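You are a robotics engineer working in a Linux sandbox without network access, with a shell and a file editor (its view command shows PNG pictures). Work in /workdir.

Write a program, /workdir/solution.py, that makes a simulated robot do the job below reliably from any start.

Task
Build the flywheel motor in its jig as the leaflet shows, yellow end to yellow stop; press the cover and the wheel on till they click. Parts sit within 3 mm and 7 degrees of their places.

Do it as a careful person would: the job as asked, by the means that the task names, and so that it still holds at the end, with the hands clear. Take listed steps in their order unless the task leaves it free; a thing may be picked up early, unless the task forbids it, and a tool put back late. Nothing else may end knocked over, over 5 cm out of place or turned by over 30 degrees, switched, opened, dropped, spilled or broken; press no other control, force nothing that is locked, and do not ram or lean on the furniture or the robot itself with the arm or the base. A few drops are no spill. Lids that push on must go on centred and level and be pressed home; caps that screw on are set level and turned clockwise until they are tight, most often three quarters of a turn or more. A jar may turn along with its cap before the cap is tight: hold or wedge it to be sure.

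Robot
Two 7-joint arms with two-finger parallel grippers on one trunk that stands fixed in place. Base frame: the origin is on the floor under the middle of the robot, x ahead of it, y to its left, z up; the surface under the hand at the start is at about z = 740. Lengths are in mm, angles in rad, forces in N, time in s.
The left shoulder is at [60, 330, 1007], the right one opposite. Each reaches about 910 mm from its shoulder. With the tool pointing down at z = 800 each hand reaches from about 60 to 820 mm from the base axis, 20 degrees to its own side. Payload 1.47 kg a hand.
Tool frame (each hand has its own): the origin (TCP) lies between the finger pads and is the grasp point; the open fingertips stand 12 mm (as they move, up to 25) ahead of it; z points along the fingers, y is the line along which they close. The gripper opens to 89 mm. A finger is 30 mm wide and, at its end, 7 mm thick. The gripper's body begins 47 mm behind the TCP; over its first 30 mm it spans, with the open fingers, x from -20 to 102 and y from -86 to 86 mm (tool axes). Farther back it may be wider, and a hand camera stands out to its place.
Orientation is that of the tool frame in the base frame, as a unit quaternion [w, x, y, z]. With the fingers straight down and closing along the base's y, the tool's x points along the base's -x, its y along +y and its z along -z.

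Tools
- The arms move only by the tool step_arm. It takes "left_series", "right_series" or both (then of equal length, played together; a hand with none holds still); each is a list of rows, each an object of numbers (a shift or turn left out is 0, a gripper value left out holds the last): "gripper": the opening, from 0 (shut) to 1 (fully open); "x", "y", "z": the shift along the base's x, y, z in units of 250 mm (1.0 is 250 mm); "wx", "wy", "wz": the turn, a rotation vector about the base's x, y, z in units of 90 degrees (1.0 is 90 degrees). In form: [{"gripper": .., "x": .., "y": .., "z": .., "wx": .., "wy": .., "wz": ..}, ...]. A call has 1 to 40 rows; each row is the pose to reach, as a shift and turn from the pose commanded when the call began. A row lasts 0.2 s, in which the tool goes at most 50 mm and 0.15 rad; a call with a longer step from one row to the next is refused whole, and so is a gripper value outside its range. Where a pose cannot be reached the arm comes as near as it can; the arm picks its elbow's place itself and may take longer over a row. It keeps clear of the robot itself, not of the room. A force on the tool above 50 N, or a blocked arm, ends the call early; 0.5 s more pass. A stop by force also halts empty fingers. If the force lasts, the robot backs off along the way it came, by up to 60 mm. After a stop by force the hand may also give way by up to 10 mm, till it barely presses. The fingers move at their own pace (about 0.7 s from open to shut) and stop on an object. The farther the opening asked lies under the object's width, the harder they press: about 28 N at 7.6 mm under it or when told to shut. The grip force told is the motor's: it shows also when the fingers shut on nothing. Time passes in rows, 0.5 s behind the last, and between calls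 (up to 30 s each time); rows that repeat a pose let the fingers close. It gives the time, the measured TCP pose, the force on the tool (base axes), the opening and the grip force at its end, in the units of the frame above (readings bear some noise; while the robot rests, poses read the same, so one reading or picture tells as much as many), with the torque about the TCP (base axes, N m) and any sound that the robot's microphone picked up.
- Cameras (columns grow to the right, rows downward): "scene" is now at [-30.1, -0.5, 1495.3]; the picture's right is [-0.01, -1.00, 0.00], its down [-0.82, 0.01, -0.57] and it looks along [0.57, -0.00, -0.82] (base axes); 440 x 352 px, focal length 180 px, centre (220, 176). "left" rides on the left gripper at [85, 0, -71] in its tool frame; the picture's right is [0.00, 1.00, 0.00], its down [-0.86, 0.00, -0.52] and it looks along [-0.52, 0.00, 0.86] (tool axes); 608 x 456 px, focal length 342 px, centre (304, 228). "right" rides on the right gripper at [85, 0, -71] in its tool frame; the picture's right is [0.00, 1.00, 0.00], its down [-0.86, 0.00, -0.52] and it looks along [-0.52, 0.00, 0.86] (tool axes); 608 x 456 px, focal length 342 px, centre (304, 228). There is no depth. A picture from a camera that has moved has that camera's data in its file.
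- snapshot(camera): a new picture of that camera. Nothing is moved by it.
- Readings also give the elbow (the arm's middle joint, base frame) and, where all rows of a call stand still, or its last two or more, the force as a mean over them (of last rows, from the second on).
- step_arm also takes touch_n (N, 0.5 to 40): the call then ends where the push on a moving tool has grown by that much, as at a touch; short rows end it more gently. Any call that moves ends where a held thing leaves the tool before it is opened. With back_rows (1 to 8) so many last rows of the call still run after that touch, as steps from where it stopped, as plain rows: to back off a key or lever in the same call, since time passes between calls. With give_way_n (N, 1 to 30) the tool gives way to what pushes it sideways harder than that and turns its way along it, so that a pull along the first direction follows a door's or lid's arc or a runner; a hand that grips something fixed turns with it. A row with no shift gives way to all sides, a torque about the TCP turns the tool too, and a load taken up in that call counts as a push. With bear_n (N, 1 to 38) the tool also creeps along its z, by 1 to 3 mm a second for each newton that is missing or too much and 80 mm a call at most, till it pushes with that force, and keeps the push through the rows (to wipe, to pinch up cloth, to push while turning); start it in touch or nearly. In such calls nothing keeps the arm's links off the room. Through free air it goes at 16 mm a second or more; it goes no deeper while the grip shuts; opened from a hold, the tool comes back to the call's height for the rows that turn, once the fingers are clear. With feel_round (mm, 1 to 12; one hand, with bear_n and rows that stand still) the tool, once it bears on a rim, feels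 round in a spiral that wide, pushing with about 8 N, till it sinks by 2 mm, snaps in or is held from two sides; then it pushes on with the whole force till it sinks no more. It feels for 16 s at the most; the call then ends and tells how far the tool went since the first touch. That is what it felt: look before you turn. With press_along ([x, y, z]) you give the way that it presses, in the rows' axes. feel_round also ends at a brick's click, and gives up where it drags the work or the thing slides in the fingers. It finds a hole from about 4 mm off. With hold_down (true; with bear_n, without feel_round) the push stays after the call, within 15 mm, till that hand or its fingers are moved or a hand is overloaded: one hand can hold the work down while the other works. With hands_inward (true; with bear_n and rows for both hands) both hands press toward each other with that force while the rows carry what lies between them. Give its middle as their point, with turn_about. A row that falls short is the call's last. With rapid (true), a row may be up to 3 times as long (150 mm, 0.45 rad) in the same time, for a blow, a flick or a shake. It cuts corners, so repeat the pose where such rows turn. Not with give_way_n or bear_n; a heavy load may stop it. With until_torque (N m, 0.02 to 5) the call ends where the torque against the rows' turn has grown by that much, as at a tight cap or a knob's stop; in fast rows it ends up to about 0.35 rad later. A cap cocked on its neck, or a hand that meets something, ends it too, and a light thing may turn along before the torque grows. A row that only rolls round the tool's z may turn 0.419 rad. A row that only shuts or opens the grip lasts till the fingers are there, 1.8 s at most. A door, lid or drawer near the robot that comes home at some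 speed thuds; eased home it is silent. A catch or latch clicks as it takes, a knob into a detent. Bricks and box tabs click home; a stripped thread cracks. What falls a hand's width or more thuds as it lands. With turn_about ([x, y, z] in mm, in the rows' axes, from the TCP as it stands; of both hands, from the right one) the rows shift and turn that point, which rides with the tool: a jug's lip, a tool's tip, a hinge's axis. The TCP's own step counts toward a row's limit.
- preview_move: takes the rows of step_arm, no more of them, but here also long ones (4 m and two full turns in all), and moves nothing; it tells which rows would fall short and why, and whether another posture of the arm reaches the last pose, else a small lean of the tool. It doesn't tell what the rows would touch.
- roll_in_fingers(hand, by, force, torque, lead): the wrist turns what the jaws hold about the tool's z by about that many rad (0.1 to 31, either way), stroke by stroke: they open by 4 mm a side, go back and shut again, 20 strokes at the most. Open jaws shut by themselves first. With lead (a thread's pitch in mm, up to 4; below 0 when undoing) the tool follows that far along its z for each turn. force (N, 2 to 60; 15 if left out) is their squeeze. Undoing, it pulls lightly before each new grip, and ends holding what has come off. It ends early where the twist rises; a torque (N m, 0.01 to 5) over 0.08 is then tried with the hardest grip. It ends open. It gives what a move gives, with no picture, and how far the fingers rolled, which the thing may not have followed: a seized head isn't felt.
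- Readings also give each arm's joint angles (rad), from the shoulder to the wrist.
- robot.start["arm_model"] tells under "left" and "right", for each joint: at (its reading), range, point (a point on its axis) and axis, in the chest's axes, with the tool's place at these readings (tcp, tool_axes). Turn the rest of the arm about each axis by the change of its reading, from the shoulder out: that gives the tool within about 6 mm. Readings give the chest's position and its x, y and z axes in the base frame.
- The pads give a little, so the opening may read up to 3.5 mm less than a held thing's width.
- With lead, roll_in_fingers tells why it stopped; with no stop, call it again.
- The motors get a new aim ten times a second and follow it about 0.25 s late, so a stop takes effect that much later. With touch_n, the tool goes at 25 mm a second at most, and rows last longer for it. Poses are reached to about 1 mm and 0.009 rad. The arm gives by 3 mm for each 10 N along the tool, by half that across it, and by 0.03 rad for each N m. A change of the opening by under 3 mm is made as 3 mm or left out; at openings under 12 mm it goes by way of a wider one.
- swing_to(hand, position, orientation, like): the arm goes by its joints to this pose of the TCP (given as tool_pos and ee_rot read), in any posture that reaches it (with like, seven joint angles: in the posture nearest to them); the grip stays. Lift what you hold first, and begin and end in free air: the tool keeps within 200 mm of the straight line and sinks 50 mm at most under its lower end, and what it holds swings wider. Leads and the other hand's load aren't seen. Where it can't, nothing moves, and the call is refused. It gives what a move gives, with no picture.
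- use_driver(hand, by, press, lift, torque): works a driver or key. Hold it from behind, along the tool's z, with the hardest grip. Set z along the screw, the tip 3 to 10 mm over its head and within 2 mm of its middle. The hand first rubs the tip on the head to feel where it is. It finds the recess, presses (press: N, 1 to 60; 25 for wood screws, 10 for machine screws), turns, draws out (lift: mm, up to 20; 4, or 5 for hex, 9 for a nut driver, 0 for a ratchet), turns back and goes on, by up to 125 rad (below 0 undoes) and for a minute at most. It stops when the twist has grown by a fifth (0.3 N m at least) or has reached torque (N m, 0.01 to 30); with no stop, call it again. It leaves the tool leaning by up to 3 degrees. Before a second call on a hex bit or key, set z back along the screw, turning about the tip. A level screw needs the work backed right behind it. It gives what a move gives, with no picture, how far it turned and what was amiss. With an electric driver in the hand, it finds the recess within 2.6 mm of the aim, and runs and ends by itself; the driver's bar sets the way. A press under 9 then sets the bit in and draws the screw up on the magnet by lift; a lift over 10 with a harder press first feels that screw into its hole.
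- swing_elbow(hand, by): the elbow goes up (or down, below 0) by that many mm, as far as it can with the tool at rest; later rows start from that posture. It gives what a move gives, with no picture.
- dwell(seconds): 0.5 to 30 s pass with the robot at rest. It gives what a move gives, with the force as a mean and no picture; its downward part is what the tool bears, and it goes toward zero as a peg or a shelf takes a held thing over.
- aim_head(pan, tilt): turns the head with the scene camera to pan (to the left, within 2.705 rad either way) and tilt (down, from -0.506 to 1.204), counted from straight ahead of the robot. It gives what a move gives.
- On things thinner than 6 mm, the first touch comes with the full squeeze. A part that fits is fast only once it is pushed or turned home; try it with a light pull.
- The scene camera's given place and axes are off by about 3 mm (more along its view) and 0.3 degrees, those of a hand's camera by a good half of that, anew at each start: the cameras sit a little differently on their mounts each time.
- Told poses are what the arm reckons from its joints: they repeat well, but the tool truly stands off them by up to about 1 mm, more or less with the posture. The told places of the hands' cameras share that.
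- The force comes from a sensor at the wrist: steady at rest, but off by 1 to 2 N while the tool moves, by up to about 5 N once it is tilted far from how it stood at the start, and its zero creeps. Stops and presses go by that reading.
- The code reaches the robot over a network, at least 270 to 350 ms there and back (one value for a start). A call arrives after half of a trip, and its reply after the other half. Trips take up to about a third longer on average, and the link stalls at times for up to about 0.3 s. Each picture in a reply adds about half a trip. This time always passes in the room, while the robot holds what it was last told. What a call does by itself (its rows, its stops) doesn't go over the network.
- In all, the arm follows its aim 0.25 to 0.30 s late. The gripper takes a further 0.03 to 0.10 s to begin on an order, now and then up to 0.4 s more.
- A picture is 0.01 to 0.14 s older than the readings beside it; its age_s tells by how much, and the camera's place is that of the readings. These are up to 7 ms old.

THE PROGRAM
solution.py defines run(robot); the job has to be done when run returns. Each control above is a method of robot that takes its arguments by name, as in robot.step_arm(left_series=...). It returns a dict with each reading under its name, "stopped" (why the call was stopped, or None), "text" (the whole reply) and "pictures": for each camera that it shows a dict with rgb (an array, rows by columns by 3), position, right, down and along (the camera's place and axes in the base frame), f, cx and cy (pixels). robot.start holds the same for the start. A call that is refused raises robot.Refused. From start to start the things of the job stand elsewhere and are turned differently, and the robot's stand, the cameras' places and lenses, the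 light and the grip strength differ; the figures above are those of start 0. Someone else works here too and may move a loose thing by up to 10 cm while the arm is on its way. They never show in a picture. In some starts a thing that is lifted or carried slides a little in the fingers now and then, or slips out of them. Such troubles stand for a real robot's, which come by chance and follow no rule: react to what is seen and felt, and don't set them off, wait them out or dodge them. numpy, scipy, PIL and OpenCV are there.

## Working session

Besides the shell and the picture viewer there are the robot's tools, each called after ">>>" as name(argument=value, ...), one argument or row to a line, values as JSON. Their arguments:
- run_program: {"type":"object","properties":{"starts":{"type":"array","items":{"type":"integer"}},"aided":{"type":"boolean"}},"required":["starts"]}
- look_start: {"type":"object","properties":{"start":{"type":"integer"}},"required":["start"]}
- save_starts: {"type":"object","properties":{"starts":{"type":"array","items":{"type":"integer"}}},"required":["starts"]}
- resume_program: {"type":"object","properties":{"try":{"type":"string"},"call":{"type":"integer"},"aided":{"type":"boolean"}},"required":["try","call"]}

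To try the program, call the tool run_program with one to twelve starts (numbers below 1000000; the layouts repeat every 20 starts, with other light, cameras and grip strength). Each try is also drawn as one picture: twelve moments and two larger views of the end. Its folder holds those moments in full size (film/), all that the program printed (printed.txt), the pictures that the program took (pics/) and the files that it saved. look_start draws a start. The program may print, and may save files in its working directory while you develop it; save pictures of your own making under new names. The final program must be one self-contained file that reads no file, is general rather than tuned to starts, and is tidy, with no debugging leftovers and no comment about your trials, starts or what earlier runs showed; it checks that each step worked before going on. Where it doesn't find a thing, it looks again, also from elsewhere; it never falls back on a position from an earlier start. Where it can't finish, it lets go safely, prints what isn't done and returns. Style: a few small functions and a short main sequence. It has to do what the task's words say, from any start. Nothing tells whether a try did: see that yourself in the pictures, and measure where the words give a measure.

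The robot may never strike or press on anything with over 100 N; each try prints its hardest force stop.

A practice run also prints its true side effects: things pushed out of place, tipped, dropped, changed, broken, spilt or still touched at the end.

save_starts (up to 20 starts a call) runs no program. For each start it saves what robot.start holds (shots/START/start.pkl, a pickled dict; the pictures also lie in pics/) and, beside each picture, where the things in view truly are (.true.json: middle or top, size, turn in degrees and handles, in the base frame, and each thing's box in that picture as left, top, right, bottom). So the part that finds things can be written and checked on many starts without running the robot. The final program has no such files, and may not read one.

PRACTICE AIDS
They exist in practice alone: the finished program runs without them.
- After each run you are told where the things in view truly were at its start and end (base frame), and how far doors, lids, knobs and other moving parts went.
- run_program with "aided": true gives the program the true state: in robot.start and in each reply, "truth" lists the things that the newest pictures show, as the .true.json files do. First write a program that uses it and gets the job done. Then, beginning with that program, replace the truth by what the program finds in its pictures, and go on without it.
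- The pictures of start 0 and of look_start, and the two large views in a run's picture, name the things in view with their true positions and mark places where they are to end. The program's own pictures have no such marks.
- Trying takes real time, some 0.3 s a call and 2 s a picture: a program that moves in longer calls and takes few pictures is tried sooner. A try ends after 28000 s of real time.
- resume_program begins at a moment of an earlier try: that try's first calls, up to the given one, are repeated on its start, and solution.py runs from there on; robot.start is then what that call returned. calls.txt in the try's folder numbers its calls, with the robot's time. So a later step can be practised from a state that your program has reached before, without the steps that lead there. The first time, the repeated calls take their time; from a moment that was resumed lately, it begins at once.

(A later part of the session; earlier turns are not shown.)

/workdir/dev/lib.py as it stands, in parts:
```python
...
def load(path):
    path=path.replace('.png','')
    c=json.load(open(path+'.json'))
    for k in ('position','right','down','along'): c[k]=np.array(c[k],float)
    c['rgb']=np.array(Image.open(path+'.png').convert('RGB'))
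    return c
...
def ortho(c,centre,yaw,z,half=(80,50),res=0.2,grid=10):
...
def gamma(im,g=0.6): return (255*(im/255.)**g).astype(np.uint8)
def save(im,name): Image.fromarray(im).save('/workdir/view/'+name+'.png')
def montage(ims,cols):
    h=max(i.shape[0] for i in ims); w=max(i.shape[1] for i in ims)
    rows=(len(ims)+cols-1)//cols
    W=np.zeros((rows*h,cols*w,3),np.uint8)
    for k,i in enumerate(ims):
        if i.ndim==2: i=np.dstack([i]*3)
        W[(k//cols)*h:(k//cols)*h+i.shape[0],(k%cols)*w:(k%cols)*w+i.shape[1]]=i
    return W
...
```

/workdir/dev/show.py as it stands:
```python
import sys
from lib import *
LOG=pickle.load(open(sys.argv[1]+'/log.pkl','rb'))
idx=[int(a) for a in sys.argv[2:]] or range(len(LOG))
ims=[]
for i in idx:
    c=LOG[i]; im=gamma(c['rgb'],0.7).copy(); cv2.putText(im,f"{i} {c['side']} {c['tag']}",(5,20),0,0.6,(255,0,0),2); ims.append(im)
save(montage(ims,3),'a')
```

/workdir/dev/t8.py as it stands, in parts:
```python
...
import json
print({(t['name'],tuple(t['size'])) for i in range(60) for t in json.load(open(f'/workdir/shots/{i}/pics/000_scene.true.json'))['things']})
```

```bash
cd /workdir; cat > dev/p.sh <<'EOF'
#!/bin/bash
sed -E 's/ q \[[^]]*\]//; s/; the commanded pose now lies on the row.s line, as far along as the tool got//' $1/printed.txt | cut -c1-${2:-250}
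EOF
chmod +x dev/p.sh; dev/p.sh runs/009_start2; cd dev; python3 show.py ../runs/009_start2 3 5 6 7 9 10 11 14 15 16 18 19
```

```text
[ 420. -330.  900.] r t 187.0 p [ 419.1 -329.4  899.3] yaw -90.0 tilt [0.2 0.3] F [0.6, -0.4, -0.1] T [0.05, 0.11, 0.0] op 88.7 0.1  []
[400.   77.2 860. ] l t 189.7 p [400.3  77.6 860.4] yaw 158.8 tilt [-0.  -0.2] F [0.3, -0.1, 0.0] T [0.02, 0.04, 0.01] op 88.7 0.1  []
[400.   77.2 860. ] l t 191.5 p [400.2  77.1 860.3] yaw 158.6 tilt [ 0.1 -0.2] F [0.1, 0.0, 0.1] T [0.0, 0.03, 0.01] op 66.0 0.1  []
[400.   77.2 783.4] l t 193.2 p [400.1  77.1 783.8] yaw 158.6 tilt [-0.1 -0.1] F [0.0, -0.2, 0.5] T [0.03, 0.01, 0.0] op 66.0 0.1  []
 fin[400.   77.2 775.4] l t 194.5 p [400.1  77.7 774.9] yaw 158.6 tilt [-0.1 -0.1] F [0.1, -0.2, -0.2] T [0.03, 0.02, 0.0] op 66.0 0.0  []
grip 0[400.   77.2 775.4] l t 196.9 p [400.1  77.6 775.1] yaw 158.6 tilt [-0.1 -0.1] F [0.2, -0.4, -0.1] T [0.06, 0.04, 0.01] op 47.3 28.3  []
[400.   77.2 845.4] l t 199.3 p [399.4  76.7 845. ] yaw 158.6 tilt [-0.1 -0.1] F [0.1, -0.3, -0.2] T [0.05, 0.03, 0.0] op 47.3 27.7  []
[500.2 -89.8 845.4] l t 202.8 p [499.8 -90.  845.6] yaw 90.1 tilt [-0.1  0.1] F [-0.2, 0.2, -0.4] T [-0.03, -0.01, 0.0] op 47.3 28.0  []
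[500.2 -89.8 823.4] l t 204.5 p [500.6 -90.1 823.7] yaw 89.7 tilt [0.  0.2] F [0.0, -0.3, 0.2] T [0.04, 0.02, 0.01] op 47.3 27.8  []
 fin[500.2 -89.8 815.4] l t 205.7 p [500.3 -89.3 815.3] yaw 89.7 tilt [-0.1  0.2] F [0.0, -0.1, -0.1] T [0.02, 0.01, 0.01] op 47.3 28.2  []
[500.2 -89.8 785.4] l t 211.4 p [500.3 -89.9 789.6] yaw 89.7 tilt [-0.1  0.1] F [-0.2, 0.0, 0.9] T [0.01, 0.03, 0.0] op 47.3 27.8 stopped in row 20 (left hand): touch []
[500.2 -89.8 777.6] l t 214.1 p [500.3 -90.1 789.6] yaw 89.7 tilt [-0.1  0.1] F [-0.3, 0.2, 1.0] T [-0.01, 0.03, -0.01] op 47.3 27.5 stopped in row 7 (left hand): touch []
[500.2 -89.8 777.6] l t 217.1 p [500.8 -90.7 789.8] yaw 89.7 tilt [-0.1  0.1] F [-0.3, 0.1, 0.9] T [0.01, 0.04, 0.02] op 47.3 27.8 stopped in row 11 (left hand): touch []
[500.2 -89.8 777.8] l t 220.7 p [500.9 -90.8 789.7] yaw 89.8 tilt [-0.1  0.1] F [-0.4, 0.3, 1.4] T [0.02, 0.06, 0.03] op 47.3 28.0 stopped in row 12 (left hand): touch []
[500.2 -89.8 777.7] l t 224.1 p [501.  -91.1 789.3] yaw 89.8 tilt [0. 0.] F [-5.5, 5.1, 19.4] T [0.21, 0.28, 0.1] op 47.3 27.5  []
[500.2 -89.8 765.7] l t 227.4 p [500.2 -92.  784.2] yaw 89.8 tilt [ 0.1 -0.1] F [-12.2, 9.9, 32.3] T [0.22, 0.35, 0.13] op 47.3 27.8  ['heard: snap']
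dict_keys(['stopped', 'text', 'time_s', 'left_tool_pos', 'left_ee_rot', 'left_wrist_force', 'left_torque', 'left_opening', 'left_grasp_force', 'left_joint angles', 'left_elbow', 'right_tool_pos', 'right_ee_rot', 'right_wrist_force', 'right_torque', '
grip 60[500.2 -89.8 765.7] l t 230.1 p [500.1 -91.5 784.4] yaw 89.8 tilt [-0.  -0.2] F [0.0, -0.2, 0.2] T [0.03, 0.02, 0.01] op 59.8 0.0  []
[500.2 -89.8 825.7] l t 231.6 p [500.2 -89.3 824.5] yaw 89.8 tilt [-0.  -0.2] F [0.0, -0.6, 0.2] T [0.1, 0.02, 0.01] op 59.8 0.1  []
[500.2 -89.8 825.7] l t 233.1 p [500.1 -90.1 824.6] yaw 89.8 tilt [ 0.2 -0. ] F [0.1, -0.2, 0.1] T [0.04, 0.03, 0.01] op 88.7 0.0  []
[450. 200. 900.] l t 236.2 p [449.7 200.7 899. ] yaw 89.8 tilt [ 0.2 -0.1] F [0.2, -0.3, 0.1] T [0.04, 0.04, 0.0] op 88.7 0.1  []
[ 500. -110.  860.] r t 239.2 p [ 499.8 -111.   860.4] yaw -90.1 tilt [0.  0.2] F [0.1, 0.1, 0.6] T [-0.01, 0.04, 0.01] op 88.7 0.0  []
[ 413. -411.  850.] r t 242.2 p [ 412.5 -411.8  849.5] yaw -90.1 tilt [0.1 0.2] F [0.3, -0.5, 0.0] T [0.07, 0.06, 0.01] op 63.9 0.0  []
[ 413.  -411.   777.4] r t 244.6 p [ 412.6 -412.7  777.3] yaw -90.1 tilt [0.  0.2] F [-0.1, -0.5, 0.1] T [0.08, 0.0, 0.01] op 63.9 0.0  []
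 fin[ 413.  -411.   769.4] r t 246.7 p [ 412.8 -410.6  769.1] yaw -90.1 tilt [0.  0.2] F [0.1, 0.0, 0.1] T [0.0, 0.03, 0.0] op 63.9 0.0  []
grip 0[ 413.  -411.   769.4] r t 249.4 p [ 412.7 -410.7  769. ] yaw -90.1 tilt [0.  0.2] F [0.2, -0.1, 0.1] T [0.01, 0.04, 0.01] op 46.2 27.6  []
[ 413.  -411.   834.4] r t 251.6 p [ 412.6 -410.7  834.1] yaw -90.1 tilt [0.  0.2] F [-0.2, -0.3, -0.4] T [0.06, -0.01, 0.0] op 46.2 27.2  []
[ 500.1 -123.7  834.4] r t 253.9 p [ 499.6 -123.   833.4] yaw -90.2 tilt [-0.1  0.1] F [-0.1, -0.8, -0.3] T [0.11, -0.01, 0.0] op 46.2 28.3  []
[ 500.1 -123.7  833.4] r t 255.1 p [ 499.5 -122.8  832.6] yaw -90.2 tilt [0.  0.2] F [0.1, 0.0, -0.1] T [0.0, 0.03, 0.0] op 46.2 27.8  []
 fin[ 500.1 -123.7  825.4] r t 256.4 p [ 499.8 -123.2  824.3] yaw -90.2 tilt [0.  0.2] F [0.4, -0.3, 0.0] T [0.04, 0.08, 0.01] op 46.2 27.2  []
[ 500.1 -123.7  805.4] r t 260.0 p [ 500.3 -123.7  812.4] yaw -90.2 tilt [0.  0.2] F [0.6, -0.7, 0.7] T [0.03, 0.05, 0.01] op 46.2 27.8 stopped in row 11 (right hand): touch []
[ 500.1 -123.7  798.4] r t 262.6 p [ 500.5 -123.7  812.4] yaw -90.2 tilt [0.  0.2] F [-0.1, -0.8, 1.4] T [0.03, 0.05, 0.0] op 46.2 28.2 stopped in row 6 (right hand): touch []
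[ 500.1 -123.7  798.4] r t 265.2 p [ 500.6 -123.4  812.3] yaw -90.2 tilt [-0.1  0.1] F [-0.5, -0.8, 2.4] T [0.01, 0.08, 0.0] op 46.2 27.7 stopped in row 9 (right hand): touch []
[ 500.1 -123.7  798.3] r t 268.4 p [ 500.8 -123.4  810.7] yaw -90.2 tilt [-0.1  0.1] F [-0.3, -0.6, 1.3] T [0.03, 0.05, 0.0] op 46.2 27.6 stopped in row 12 (right hand): touch ['heard: snap']
[ 500.1 -123.7  796.7] r t 272.0 p [ 500.5 -123.2  809.4] yaw -89.8 tilt [-0.1  0.4] F [-1.0, -1.1, 2.2] T [0.04, 0.02, 0.01] op 46.2 27.2 stopped in row 14 (right hand): touch []
[ 500.1 -123.7  795.4] r t 275.7 p [ 501.2 -122.9  807.9] yaw -89.8 tilt [-0.4  0.4] F [-9.8, -3.1, 28.8] T [0.0, 0.5, 0.06] op 45.9 26.9  []
grip 60[ 500.1 -123.7  795.4] r t 278.4 p [ 500.9 -123.   808.3] yaw -90.0 tilt [-0.6  0.4] F [0.1, -0.1, -0.1] T [0.03, 0.01, 0.01] op 59.8 0.0  []
[ 500.1 -123.7  855.4] r t 279.9 p [ 499.7 -123.8  855.1] yaw -90.0 tilt [0.1 0.2] F [0.5, -0.1, 0.3] T [0.02, 0.09, 0.0] op 59.8 0.1  []
[ 500.1 -123.7  855.4] r t 281.4 p [ 499.8 -123.8  854.8] yaw -90.2 tilt [0.  0.3] F [0.2, -0.2, 0.1] T [0.04, 0.04, 0.01] op 88.7 0.0  []
[ 500. -150.  850.] r t 284.1 p [ 500.2 -149.3  849.6] yaw -45.0 tilt [-0.1  0.3] F [0.2, -0.5, 0.1] T [0.08, 0.05, 0.0] op 88.7 0.0  []
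[ 450. -250.  950.] r t 286.3 p [ 449.9 -249.6  949.5] yaw -45.2 tilt [0.  0.4] F [0.1, 0.4, 0.3] T [-0.04, 0.05, 0.0] op 88.7 0.1  []
```

View /workdir/view/a.png

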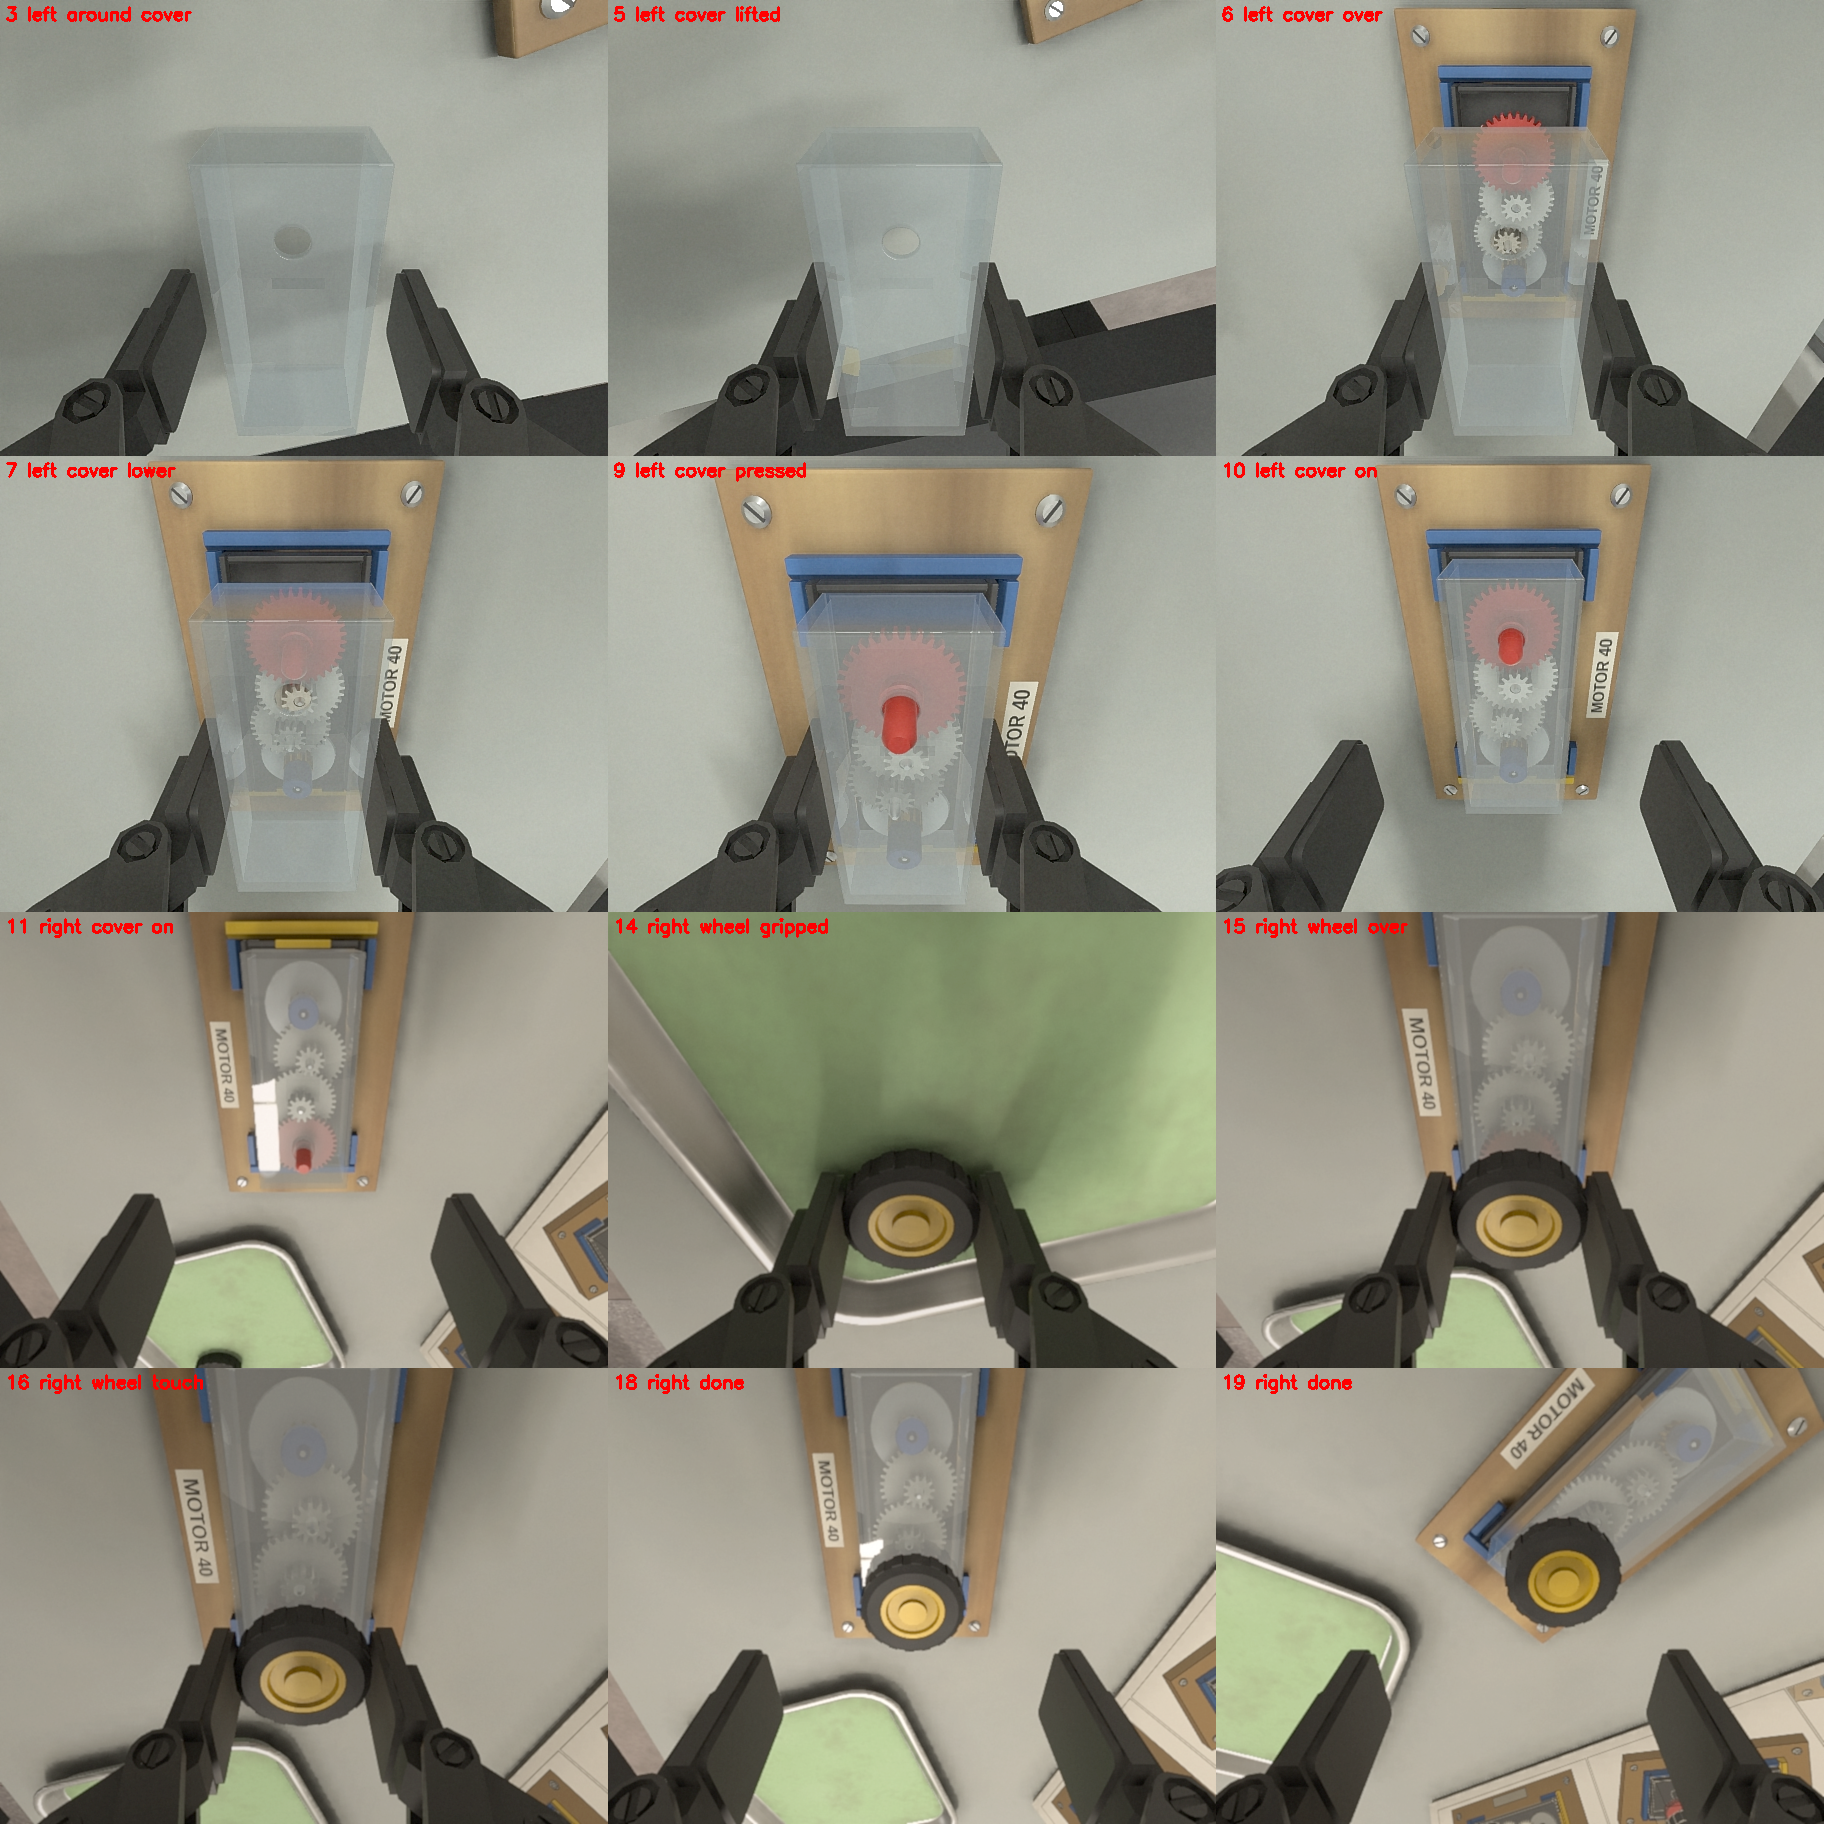

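```bash
cd /workdir; ls; ls dev runs; cat dev/lib.py; cat dev/cal.py
```

```text
dev
pics
runs
shots
solution.py
start0
view
dev:
arm.py
cal.py
geo.py
lib.py
p.sh
segs.npy
show.py
t1.py
t2.py
t3.py
t4.py
t5.py
t6.py
t7.py
t8.py

runs:
002_start2
003_start2
004_start2
007_start2
008_start2
009_start2
import json, numpy as np, cv2, pickle, glob
from PIL import Image
def load(path):
    path=path.replace('.png','')
    c=json.load(open(path+'.json'))
    for k in ('position','right','down','along'): c[k]=np.array(c[k],float)
    c['rgb']=np.array(Image.open(path+'.png').convert('RGB'))
    return c
def project(c,P):
    d=np.asarray(P,float)-c['position']
    z=d@c['along']
    return np.stack([c['cx']+c['f']*(d@c['right'])/z, c['cy']+c['f']*(d@c['down'])/z],-1)
def ray(c,uv):
    uv=np.asarray(uv,float)
    return c['along']+((uv[...,0:1]-c['cx'])*c['right']+(uv[...,1:2]-c['cy'])*c['down'])/c['f']
def onplane(c,uv,z):
    r=ray(c,uv); return c['position']+r*((z-c['position'][2])/r[...,2:3])
def ortho(c,centre,yaw,z,half=(80,50),res=0.2,grid=10):
    u=np.arange(-half[0],half[0],res); v=np.arange(half[1],-half[1],-res)
    U,V=np.meshgrid(u,v); a=np.radians(yaw)
    P=np.stack([centre[0]+U*np.cos(a)-V*np.sin(a),centre[1]+U*np.sin(a)+V*np.cos(a),np.full_like(U,z)],-1)
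    uv=(project(c,P)-0.5).astype(np.float32)
    im=cv2.remap(c['rgb'],uv[...,0],uv[...,1],cv2.INTER_CUBIC)
    if grid:
        for x in np.arange(-(half[0]//grid)*grid,half[0],grid):
            for y in np.arange(-(half[1]//grid)*grid,half[1],grid):
                cv2.drawMarker(im,(int(round((x+half[0])/res)),int(round((half[1]-y)/res))),(255,0,0) if x and y else (0,255,0),cv2.MARKER_CROSS,5,1)
    return im
def gamma(im,g=0.6): return (255*(im/255.)**g).astype(np.uint8)
def save(im,name): Image.fromarray(im).save('/workdir/view/'+name+'.png')
def montage(ims,cols):
    h=max(i.shape[0] for i in ims); w=max(i.shape[1] for i in ims)
    rows=(len(ims)+cols-1)//cols
    W=np.zeros((rows*h,cols*w,3),np.uint8)
    for k,i in enumerate(ims):
        if i.ndim==2: i=np.dstack([i]*3)
        W[(k//cols)*h:(k//cols)*h+i.shape[0],(k%cols)*w:(k%cols)*w+i.shape[1]]=i
    return W
def crop(c,box,s=4,g=1.0):
    im=c['rgb'][box[1]:box[3],box[0]:box[2]]
    return gamma(cv2.resize(im,None,fx=s,fy=s,interpolation=cv2.INTER_CUBIC),g)
from lib import *
from scipy.ndimage import map_coordinates, gaussian_filter
from scipy.optimize import least_squares
from scipy.spatial.transform import Rotation as Rot
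MOUNT=np.array([85,0,-70.])
a=np.arctan2(0.5172,0.8559)
def nominal(): return dict(position=MOUNT.copy(),right=np.array([0,1.,0]),down=np.array([-np.cos(a),0,-np.sin(a)]),along=np.array([-np.sin(a),0,np.cos(a)]),f=341.5,cx=304,cy=228)
def cam(p):
    c=nominal(); c['position']=c['position']+p[:3]
    if len(p)>=6:
        R=Rot.from_rotvec(p[3:6])
        for k in ('right','down','along'): c[k]=R.apply(c[k])
    return c
def bp(c,uv,axis,val):
    r=ray(c,np.array(uv,float)); return c['position']+r*(val-c['position'][axis])/r[axis]
def edges(sig,uv,nrm,reach):
    s=np.arange(-reach-1,reach+1.01,0.5)
    pts=uv[:,None]+nrm[:,None]*s[None,:,None]-0.5
    prof=map_coordinates(sig,[pts[...,1],pts[...,0]],order=1,mode='nearest')
    fall=prof[:,:-2]-prof[:,2:]; s=s[1:-1]
    k=fall[:,1:-1].argmax(1)+1; i=np.arange(len(k))
    l,m,r=fall[i,k-1],fall[i,k],fall[i,k+1]
    off=s[k]+0.5*np.clip(0.5*(r-l)/np.maximum(2*m-l-r,1e-6),-1,1)
    return off,m
def sample(segs,n=12):
    t=np.linspace(0,1,n)[None,:,None]
    segs=np.array(segs); M=segs[:,::-1]*[1,-1,1]
    segs=np.concatenate([segs,M])
    P=(segs[:,:1]*(1-t)+segs[:,1:]*t).reshape(-1,3)
    T=np.repeat(segs[:,1]-segs[:,0],n,0); T/=np.linalg.norm(T,axis=1,keepdims=True)
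    return P,T
def calib(rgb,segs,dof=6,full=False):
    sig=-gaussian_filter(np.sqrt(rgb.max(2).astype(float)),0.8)
    P,T=sample(segs); p=np.zeros(dof+1)
    for reach in (16,8,3,2):
        c=cam(p[:-1]); uv=project(c,P); t=project(c,P+T*0.1)-uv; t/=np.linalg.norm(t,axis=1,keepdims=True)
        n=np.c_[t[:,1],-t[:,0]]
        off,m=edges(sig,uv,n,reach); tgt=uv+n*off[:,None]
        def res(p):
            r=((project(cam(p[:-1]),P)-tgt)*n).sum(1)+p[-1]
            return np.r_[r,p[3:-1]/0.003*0.3,p[-1]*0.5]
        o=least_squares(res,p,loss='cauchy',f_scale=reach/6,x_scale=[1,1,1,.003,.003,.003][:dof]+[1]); p=o.x
    r=res(p)[:len(P)]
    return (p,r,P,n) if full else p
if __name__=='__main__':
    c=cam(np.array([0,2.7,0.]))
    segs=[[bp(c,(100,320.5),0,15),bp(c,(122,288.5),0,15)],
          [bp(c,(128,284.2),0,15),bp(c,(143,284.2),0,15)],
          [bp(c,(153.5,295),1,-44.4),bp(c,(166,338),1,-44.4)],
          [bp(c,(165,359),1,-44.4),bp(c,(137,428),1,-44.4)],
          [bp(c,(58,380),0,10),bp(c,(91,331.5),0,10)]]
    segs=np.array(segs); print(np.round(segs,1))
    ims=[load(f'/workdir/shots/{i}/pics/000_{s}')['rgb'] for i in range(60) for s in ('left','right')]
    for it in range(4):
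        out=[calib(im,segs,6,True) for im in ims]
        ps=np.array([o[0] for o in out]); R=np.array([o[1] for o in out])
        print('mean',np.round(ps.mean(0),4),'sd',np.round(ps.std(0),4),'rms',np.median(np.abs(R)))
        med=np.median(R,0)+0; P,n=out[0][2:]
        # move the segments so that mean residual and mean offset are zero
        cm=cam(ps.mean(0)[:-1]); uv=project(cm,P)+n*(ps[:,-1].mean()-med)[:,None]
        K=len(segs); uv=uv.reshape(2*K,12,2); m=uv[K:,::-1].copy(); m[...,0]=608-m[...,0]; print('asym',np.round((uv[:K]-m).mean(1),2).ravel()); uv=(uv[:K]+m)/2
        t=np.linspace(0,1,12)
        for k in range(K):
            co=np.polyfit(t,uv[k],1); ax,val=((0,15),(0,15),(1,-44.4),(1,-44.4),(0,10))[k]
            segs[k]=[bp(nominal(),co[1],ax,val),bp(nominal(),co[0]+co[1],ax,val)]
        print(np.round(segs,2).tolist())
    np.save('segs.npy',segs)
    for i in range(0,60): print(i,np.round(ps[2*i,:3],2),np.round(np.degrees(ps[2*i,3:6]),2),round(ps[2*i,6],2),np.round(np.mean(np.abs(R[2*i])<0.5),2),'|',np.round(ps[2*i+1,:3],2),np.round(np.degrees(ps[2*i+1,3:6]),2),round(ps[2*i+1,6],2),np.round(np.mean(np.abs(R[2*i+1])<0.5),2))
```

```bash
cd /workdir; cat dev/geo.py; cat dev/arm.py; cat dev/show.py dev/p.sh; cat solution.py | tail -80
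```

```text
from cal import *
SEGS=np.array([[[15.0, -52.16, -1], [15.0, -52.13, 9]], [[15.0, -51.0, 11.4], [15.0, -46.8, 11.39]], [[9.7, -44.4, 11.2], [-9, -44.4, 11.13]], [[-14.1, -44.4, 6.5], [-14.15, -44.4, -14]], [[10.0, -56.86, -15], [10.0, -56.76, -2.5]]])
def fixcam(c,p,use='cam'):
    """camera pose corrected by the finger calibration"""
    n=nominal(); A=np.stack([c['right'],c['down'],c['along']],1); N=np.stack([n['right'],n['down'],n['along']],1)
    R=A@N.T; t=c['position']-R@MOUNT
    if use=='tool': t=np.array(c['tool'])
    k=cam(p[:6]); o=dict(c); o['position']=t+R@k['position']
    for a in ('right','down','along'): o[a]=R@k[a]
    o['R']=R; o['t']=t
    return o
def box(l,w,z0,z1,cx=0,cy=0): return np.array([[cx+x*l/2,cy+y*w/2,z] for x in(-1,1) for y in(-1,1) for z in(z0,z1)])
def cyl(d,z0,z1,n=36):
    a=np.arange(n)*2*np.pi/n
    return np.concatenate([np.c_[d/2*np.cos(a),d/2*np.sin(a),np.full(n,z)] for z in (z0,z1)])
def place(V,x,y,z,yaw): return Rot.from_euler('z',yaw,degrees=True).apply(V)+[x,y,z]
def outline(c,V,step=4):
    uv=project(c,V); h=cv2.convexHull(uv.astype(np.float32),returnPoints=False).ravel()
    I=[];J=[];T=[];N=[]
    ctr=uv[h].mean(0)
    for i,j in zip(h,np.roll(h,-1)):
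        d=uv[j]-uv[i]; L=np.linalg.norm(d); k=max(1,int(L/step))
        n=np.array([d[1],-d[0]])/max(L,1e-6)
        if n@(uv[i]-ctr)<0:n=-n
        for t in (np.arange(k)+.5)/k: I.append(i);J.append(j);T.append(t);N.append(n)
    return np.array(I),np.array(J),np.array(T)[:,None],np.array(N)
def fit(views,model,p0,reaches=(10,5,3,2),verbose=False):
    """views: list of (cam, signal); model(p)-> list of vertex arrays (convex bodies), per view index"""
    p=np.array(p0,float)
    for reach in reaches:
        obs=[]
        for vi,(c,sig) in enumerate(views):
            for bi,V in enumerate(model(p,vi)):
                I,J,T,N=outline(c,V); uv=project(c,V[I]*(1-T)+V[J]*T)
                s=sig[bi] if isinstance(sig,list) else sig
                off,m=edges(s,uv,N,reach)
                ok=(uv[:,0]>3)&(uv[:,0]<605)&(uv[:,1]>3)&(uv[:,1]<453)&(m>0.3*np.median(m))
                obs.append((vi,bi,I[ok],J[ok],T[ok],N[ok],(uv+N*off[:,None])[ok]))
        def res(p):
            M=[model(p,vi) for vi in range(len(views))]
            return np.concatenate([((project(views[vi][0],M[vi][bi][I]*(1-T)+M[vi][bi][J]*T)-tg)*N).sum(1) for vi,bi,I,J,T,N,tg in obs])
        o=least_squares(res,p,loss='cauchy',f_scale=reach/5); p=o.x
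    r=res(p)
    return p,np.median(np.abs(r)),np.mean(np.abs(r)<0.7)
def dark(c): return -gaussian_filter(np.sqrt(c['rgb'].max(2).astype(float)),0.8)
def blue(c):
    f=gaussian_filter(c['rgb'].astype(float),(1,1,0))+5
    return np.log(f[...,2]/f[...,0])
def draw(c,Vs,s=2,box_=None,col=(255,0,0),g=0.7):
    im=gamma(cv2.resize(c['rgb'],None,fx=s,fy=s,interpolation=cv2.INTER_CUBIC),g)
    for V in Vs:
        uv=project(c,V); h=cv2.convexHull(uv.astype(np.float32))
        cv2.polylines(im,[np.round((h*s-0.5)*16).astype(np.int32)],True,col,1,cv2.LINE_AA,4)
    if box_ is not None: im=im[box_[1]*s:box_[3]*s,box_[0]*s:box_[2]*s]
    return im
def qR(q): return Rot.from_quat([q[1],q[2],q[3],q[0]])
def toolcam(c,p):
    R=qR(c['q']).as_matrix(); t=np.array(c['tool']); k=cam(p[:6]); o=dict(c); o['position']=t+R@k['position']
    for a in ('right','down','along'): o[a]=R@k[a]
    o['R']=R;o['t']=t
    return o
def loadlog(path,mode='tool'):
    LOG=pickle.load(open(path,'rb')); cal={}
    for c in LOG:
        if c['opening']>88: cal.setdefault(c['side'],[]).append(calib(c['rgb'],SEGS))
    cal={s:np.median(v,0) for s,v in cal.items()}
    return [toolcam(c,cal[c['side']]) if mode=='tool' else fixcam(c,cal[c['side']],mode) for c in LOG]
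import numpy as np, json, time, pickle
from scipy.spatial.transform import Rotation as Rot

def quat_R(q): return Rot.from_quat([q[1],q[2],q[3],q[0]])
DOWN = quat_R([0,0,1,0])
def pose(yaw=0, pitch=0):
    return Rot.from_euler('z',yaw,degrees=True)*Rot.from_euler('y',-pitch,degrees=True)*DOWN
def tip(op): return 25.3-55+np.sqrt(55**2-(op/2-9)**2)
def rz(v,yaw): return Rot.from_euler('z',yaw,degrees=True).apply(v)
LOG=[]
class Arm:
    def __init__(s, robot, side, turn=0):
        s.robot=robot; s.side=side; s.r=robot.start; s.sync(); s.turn=turn
        s.turn=s.turn+((s.yaw-s.turn+180)%360-180)
    def sync(s): s.aim=s.p; s.aimR=s.R
    @property
    def p(s): return np.array(s.r[s.side+'_tool_pos'])
    @property
    def R(s): return quat_R(s.r[s.side+'_ee_rot'])
    @property
    def yaw(s):
        v=s.R.apply([-1,0,0]); return np.degrees(np.arctan2(v[1],v[0]))
    def show(s,tag=''):
        r=s.r;k=s.side+'_'
        extra=[l for l in r['text'].split('\n') if not l.startswith(('left_','right_','time_s','chest','head pan','left joints','right joints','stopped'))]
        tilt=np.degrees(s.R.apply([0,0,1])[:2])
        print(tag,s.side[0],'t',r['time_s'],'p',s.p,'yaw %.1f'%s.yaw,'tilt',np.round(tilt,1),'F',r[k+'wrist_force'],'T',r[k+'torque'],'op',r[k+'opening'],r[k+'grasp_force'],'q',np.round(r[k+'joint angles'],1),(r['stopped'] or '').replace('the force on the tool changed by as much as was asked','touch')[:260],extra)
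    def go(s,p=None,yaw=None,grip=None,step=45,hold=0,pitch=0,tag='',**kw):
        p=s.aim if p is None else np.array(p,float); yaw=s.turn if yaw is None else yaw
        d=p-s.aim
        n=int(max(1,np.ceil(np.linalg.norm(d)/step),np.ceil((abs(yaw-s.turn)+abs(pitch))/8)))
        rows=[]
        for k in range(1,n+1+hold):
            a=min(1,k/n); w=(pose(s.turn+(yaw-s.turn)*a,pitch*a)*s.aimR.inv()).as_rotvec()
            row=dict(zip(('x','y','z','wx','wy','wz'),[float(v) for v in np.r_[d*a/250,w/(np.pi/2)]]))
            if grip is not None: row['gripper']=float(grip/89)
            rows.append(row)
        s.r=s.robot.step_arm(**{s.side+'_series':rows},**kw)
        s.aim=p; s.aimR=pose(yaw,pitch); s.turn=yaw
        if "row's line" in (s.r['stopped'] or ''):
            u=d/np.linalg.norm(d); s.aim=p+u*((s.p-p)@u)
        elif s.r['stopped'] or 'bear_n' in kw: s.sync()
        s.show(tag+str(np.round(p,1)))
        return s.r
    def exact(s,p,yaw=None,**kw):
        s.go(np.array(p)+[0,0,8],yaw,**kw)
        s.go(p,step=4,tag=' fin')
    def down(s,dz,**kw): return s.go(s.aim-[0,0,dz],**kw)
    def grip(s,mm): s.go(grip=mm,tag='grip %s'%mm)
    def dwell(s,t=0.5): s.r=s.robot.dwell(seconds=t); s.show('dwell')
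    def snap(s,tag):
        r=s.robot.snapshot(camera=s.side)
        c=dict(r['pictures'][s.side]); c['tool']=s.p; c['q']=s.r[s.side+'_ee_rot']; c['opening']=s.r[s.side+'_opening']; c['side']=s.side; c['tag']=tag
        LOG.append(c); dump()
        return c
def dump(): pickle.dump(LOG,open('log.pkl','wb'))
import sys
from lib import *
LOG=pickle.load(open(sys.argv[1]+'/log.pkl','rb'))
idx=[int(a) for a in sys.argv[2:]] or range(len(LOG))
ims=[]
for i in idx:
    c=LOG[i]; im=gamma(c['rgb'],0.7).copy(); cv2.putText(im,f"{i} {c['side']} {c['tag']}",(5,20),0,0.6,(255,0,0),2); ims.append(im)
save(montage(ims,3),'a')
#!/bin/bash
sed -E 's/ q \[[^]]*\]//; s/; the commanded pose now lies on the row.s line, as far along as the tool got//' $1/printed.txt | cut -c1-${2:-250}
            row=dict(zip(('x','y','z','wx','wy','wz'),[float(v) for v in np.r_[d*a/250,w/(np.pi/2)]]))
            if grip is not None: row['gripper']=float(grip/89)
            rows.append(row)
        s.r=s.robot.step_arm(**{s.side+'_series':rows},**kw)
        s.aim=p; s.aimR=pose(yaw,pitch); s.turn=yaw
        if "row's line" in (s.r['stopped'] or ''):
            u=d/np.linalg.norm(d); s.aim=p+u*((s.p-p)@u)
        elif s.r['stopped'] or 'bear_n' in kw: s.sync()
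        s.show(tag+str(np.round(p,1)))
        return s.r
    def exact(s,p,yaw=None,**kw):
        s.go(np.array(p)+[0,0,8],yaw,**kw)
        s.go(p,step=4,tag=' fin')
    def down(s,dz,**kw): return s.go(s.aim-[0,0,dz],**kw)
    def grip(s,mm): s.go(grip=mm,tag='grip %s'%mm)
    def dwell(s,t=0.5): s.r=s.robot.dwell(seconds=t); s.show('dwell')
    def snap(s,tag):
        r=s.robot.snapshot(camera=s.side)
        c=dict(r['pictures'][s.side]); c['tool']=s.p; c['q']=s.r[s.side+'_ee_rot']; c['opening']=s.r[s.side+'_opening']; c['side']=s.side; c['tag']=tag
        LOG.append(c); dump()
        return c
def dump(): pickle.dump(LOG,open('log.pkl','wb'))
PINS=[(-33.8,0),(-11.2,3.1),(11.3,-1.2),(33.9,0)]
def pin(i): return np.array([500.2,-89.8,0])+rz([*PINS[i],0],-90.1)
def run(robot):
    R=Arm(robot,'right',-90); L=Arm(robot,'left',90)
    R.snap('open'); L.snap('open')
    R.go([420,-330,900])
    L.go([400,77.2,860],158.75)
    L.snap('cover')
    L.go(grip=66)
    z=740+12+tip(47)
    L.exact([400,77.2,z],step=20)
    L.snap('around cover')
    L.grip(0)
    L.snap('cover gripped')
    L.go(L.aim+[0,0,70],step=20)
    L.snap('cover lifted')
    L.go([500.2,-89.8,z+70],89.9,step=35)
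    L.snap('cover over')
    L.exact([500.2,-89.8,z+40])
    L.snap('cover lower')
    L.down(30,step=1.5,touch_n=4)
    L.snap('cover touch')
    for f in (8,14,20,26,32):
        L.down(12,step=1,touch_n=f)
        if 'click' in L.r['text']: break
    L.snap('cover pressed')
    print(L.r.keys())
    L.grip(60)
    L.go(L.aim+[0,0,60],step=20)
    L.go(grip=89)
    L.snap('cover on')
    L.go([450,200,900])
    R.go([500,-110,860],-90)
    R.snap('cover on')
    R.go([413,-411,850],-90,grip=64)
    R.snap('wheel')
    z=744+2+tip(47)
    R.exact([413,-411,z],step=20)
    R.snap('around wheel')
    R.grip(0)
    R.snap('wheel gripped')
    R.go(R.aim+[0,0,65],step=20)
    R.go(pin(3)+[0,0,z+65])
    R.exact(pin(3)+[0,0,z+56])
    R.snap('wheel over')
    R.down(20,step=1.5,touch_n=4)
    R.snap('wheel touch')
    for f in (8,14,20,26,32):
        R.down(14,step=1,touch_n=f)
        if 'click' in R.r['text']: break
    R.snap('wheel pressed')
    R.grip(60)
    R.go(R.aim+[0,0,60],step=20)
    R.go(grip=89)
    R.snap('done')
    R.go([500,-150,850],-45)
    R.snap('done')
    R.go([450,-250,950],-45)
```

```bash
cd /workdir/dev; cat > t9.py <<'E'
from lib import *
ims=[]
for i in range(20):
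    c=load(f'/workdir/shots/{i}/pics/000_scene')
    im=ortho(c,(520,20),-90,745,half=(520,260),res=1.6,grid=0)
    cv2.putText(im,str(i),(5,20),0,0.7,(255,0,0),2)
    ims.append(gamma(im,0.8))
save(montage(ims[:10],2),'a'); save(montage(ims[10:],2),'b')
E
python t9.py; cat ../shots/2/pics/000_scene.true.json | head -c 3000; ls ../shots/2/pics
```

```text
{"time_s": 0.0, "things": [{"name": "motor case", "centre": [579.0, 129.0, 755.0], "size": [120.0, 54.0, 31.0], "yaw": 26.0, "tilt": 0, "foot_top_z": [740.0, 771.0], "box": [153, 184, 177, 209]}, {"name": "flywheel", "centre": [440.0, -279.0, 751.0], "size": [37.0, 37.0, 15.0], "yaw": -71.0, "tilt": 0, "foot_top_z": [744.0, 759.0], "box": [262, 205, 272, 214]}, {"name": "double gear", "centre": [461.0, -335.0, 750.0], "size": [33.0, 33.0, 13.0], "yaw": -31.0, "tilt": 0, "foot_top_z": [744.0, 757.0], "box": [274, 200, 283, 207]}, {"name": "double gear", "centre": [376.0, -303.0, 750.0], "size": [33.0, 33.0, 13.0], "yaw": 9.0, "tilt": 0, "foot_top_z": [744.0, 757.0], "box": [273, 218, 283, 227]}, {"name": "drive gear", "centre": [477.0, -393.0, 757.0], "size": [33.0, 33.0, 26.0], "yaw": 49.0, "tilt": 0, "foot_top_z": [744.0, 770.0], "box": [286, 195, 295, 202]}, {"name": "collar", "centre": [393.0, -355.0, 750.0], "size": [13.0, 13.0, 12.0], "yaw": -71.0, "tilt": 0, "foot_top_z": [744.0, 756.0]}, {"name": "motor cover", "centre": [400.0, 77.0, 756.0], "size": [113.0, 47.0, 32.0], "yaw": -21.0, "tilt": 0, "foot_top_z": [740.0, 772.0], "box": [166, 215, 189, 248]}, {"name": "road wheel", "centre": [413.0, -411.0, 751.0], "size": [47.0, 47.0, 15.0], "yaw": -71.0, "tilt": 0, "foot_top_z": [744.0, 759.0], "box": [295, 205, 308, 216]}, {"name": "gear tray", "centre": [428.0, -346.0, 748.0], "size": [220.0, 190.0, 16.0], "yaw":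 -71.0, "tilt": 0, "foot_top_z": [740.0, 756.0], "box": [252, 185, 319, 238]}, {"name": "leaflet", "centre": [761.0, -206.0, 873.0], "size": [420.0, 193.0, 265.0], "yaw": -104.0, "tilt": 0, "foot_top_z": [740.0, 1005.0], "box": [188, 102, 287, 175]}]}000_left.json
000_left.png
000_left.true.json
000_right.json
000_right.png
000_right.true.json
000_scene.json
000_scene.png
000_scene.true.json
```

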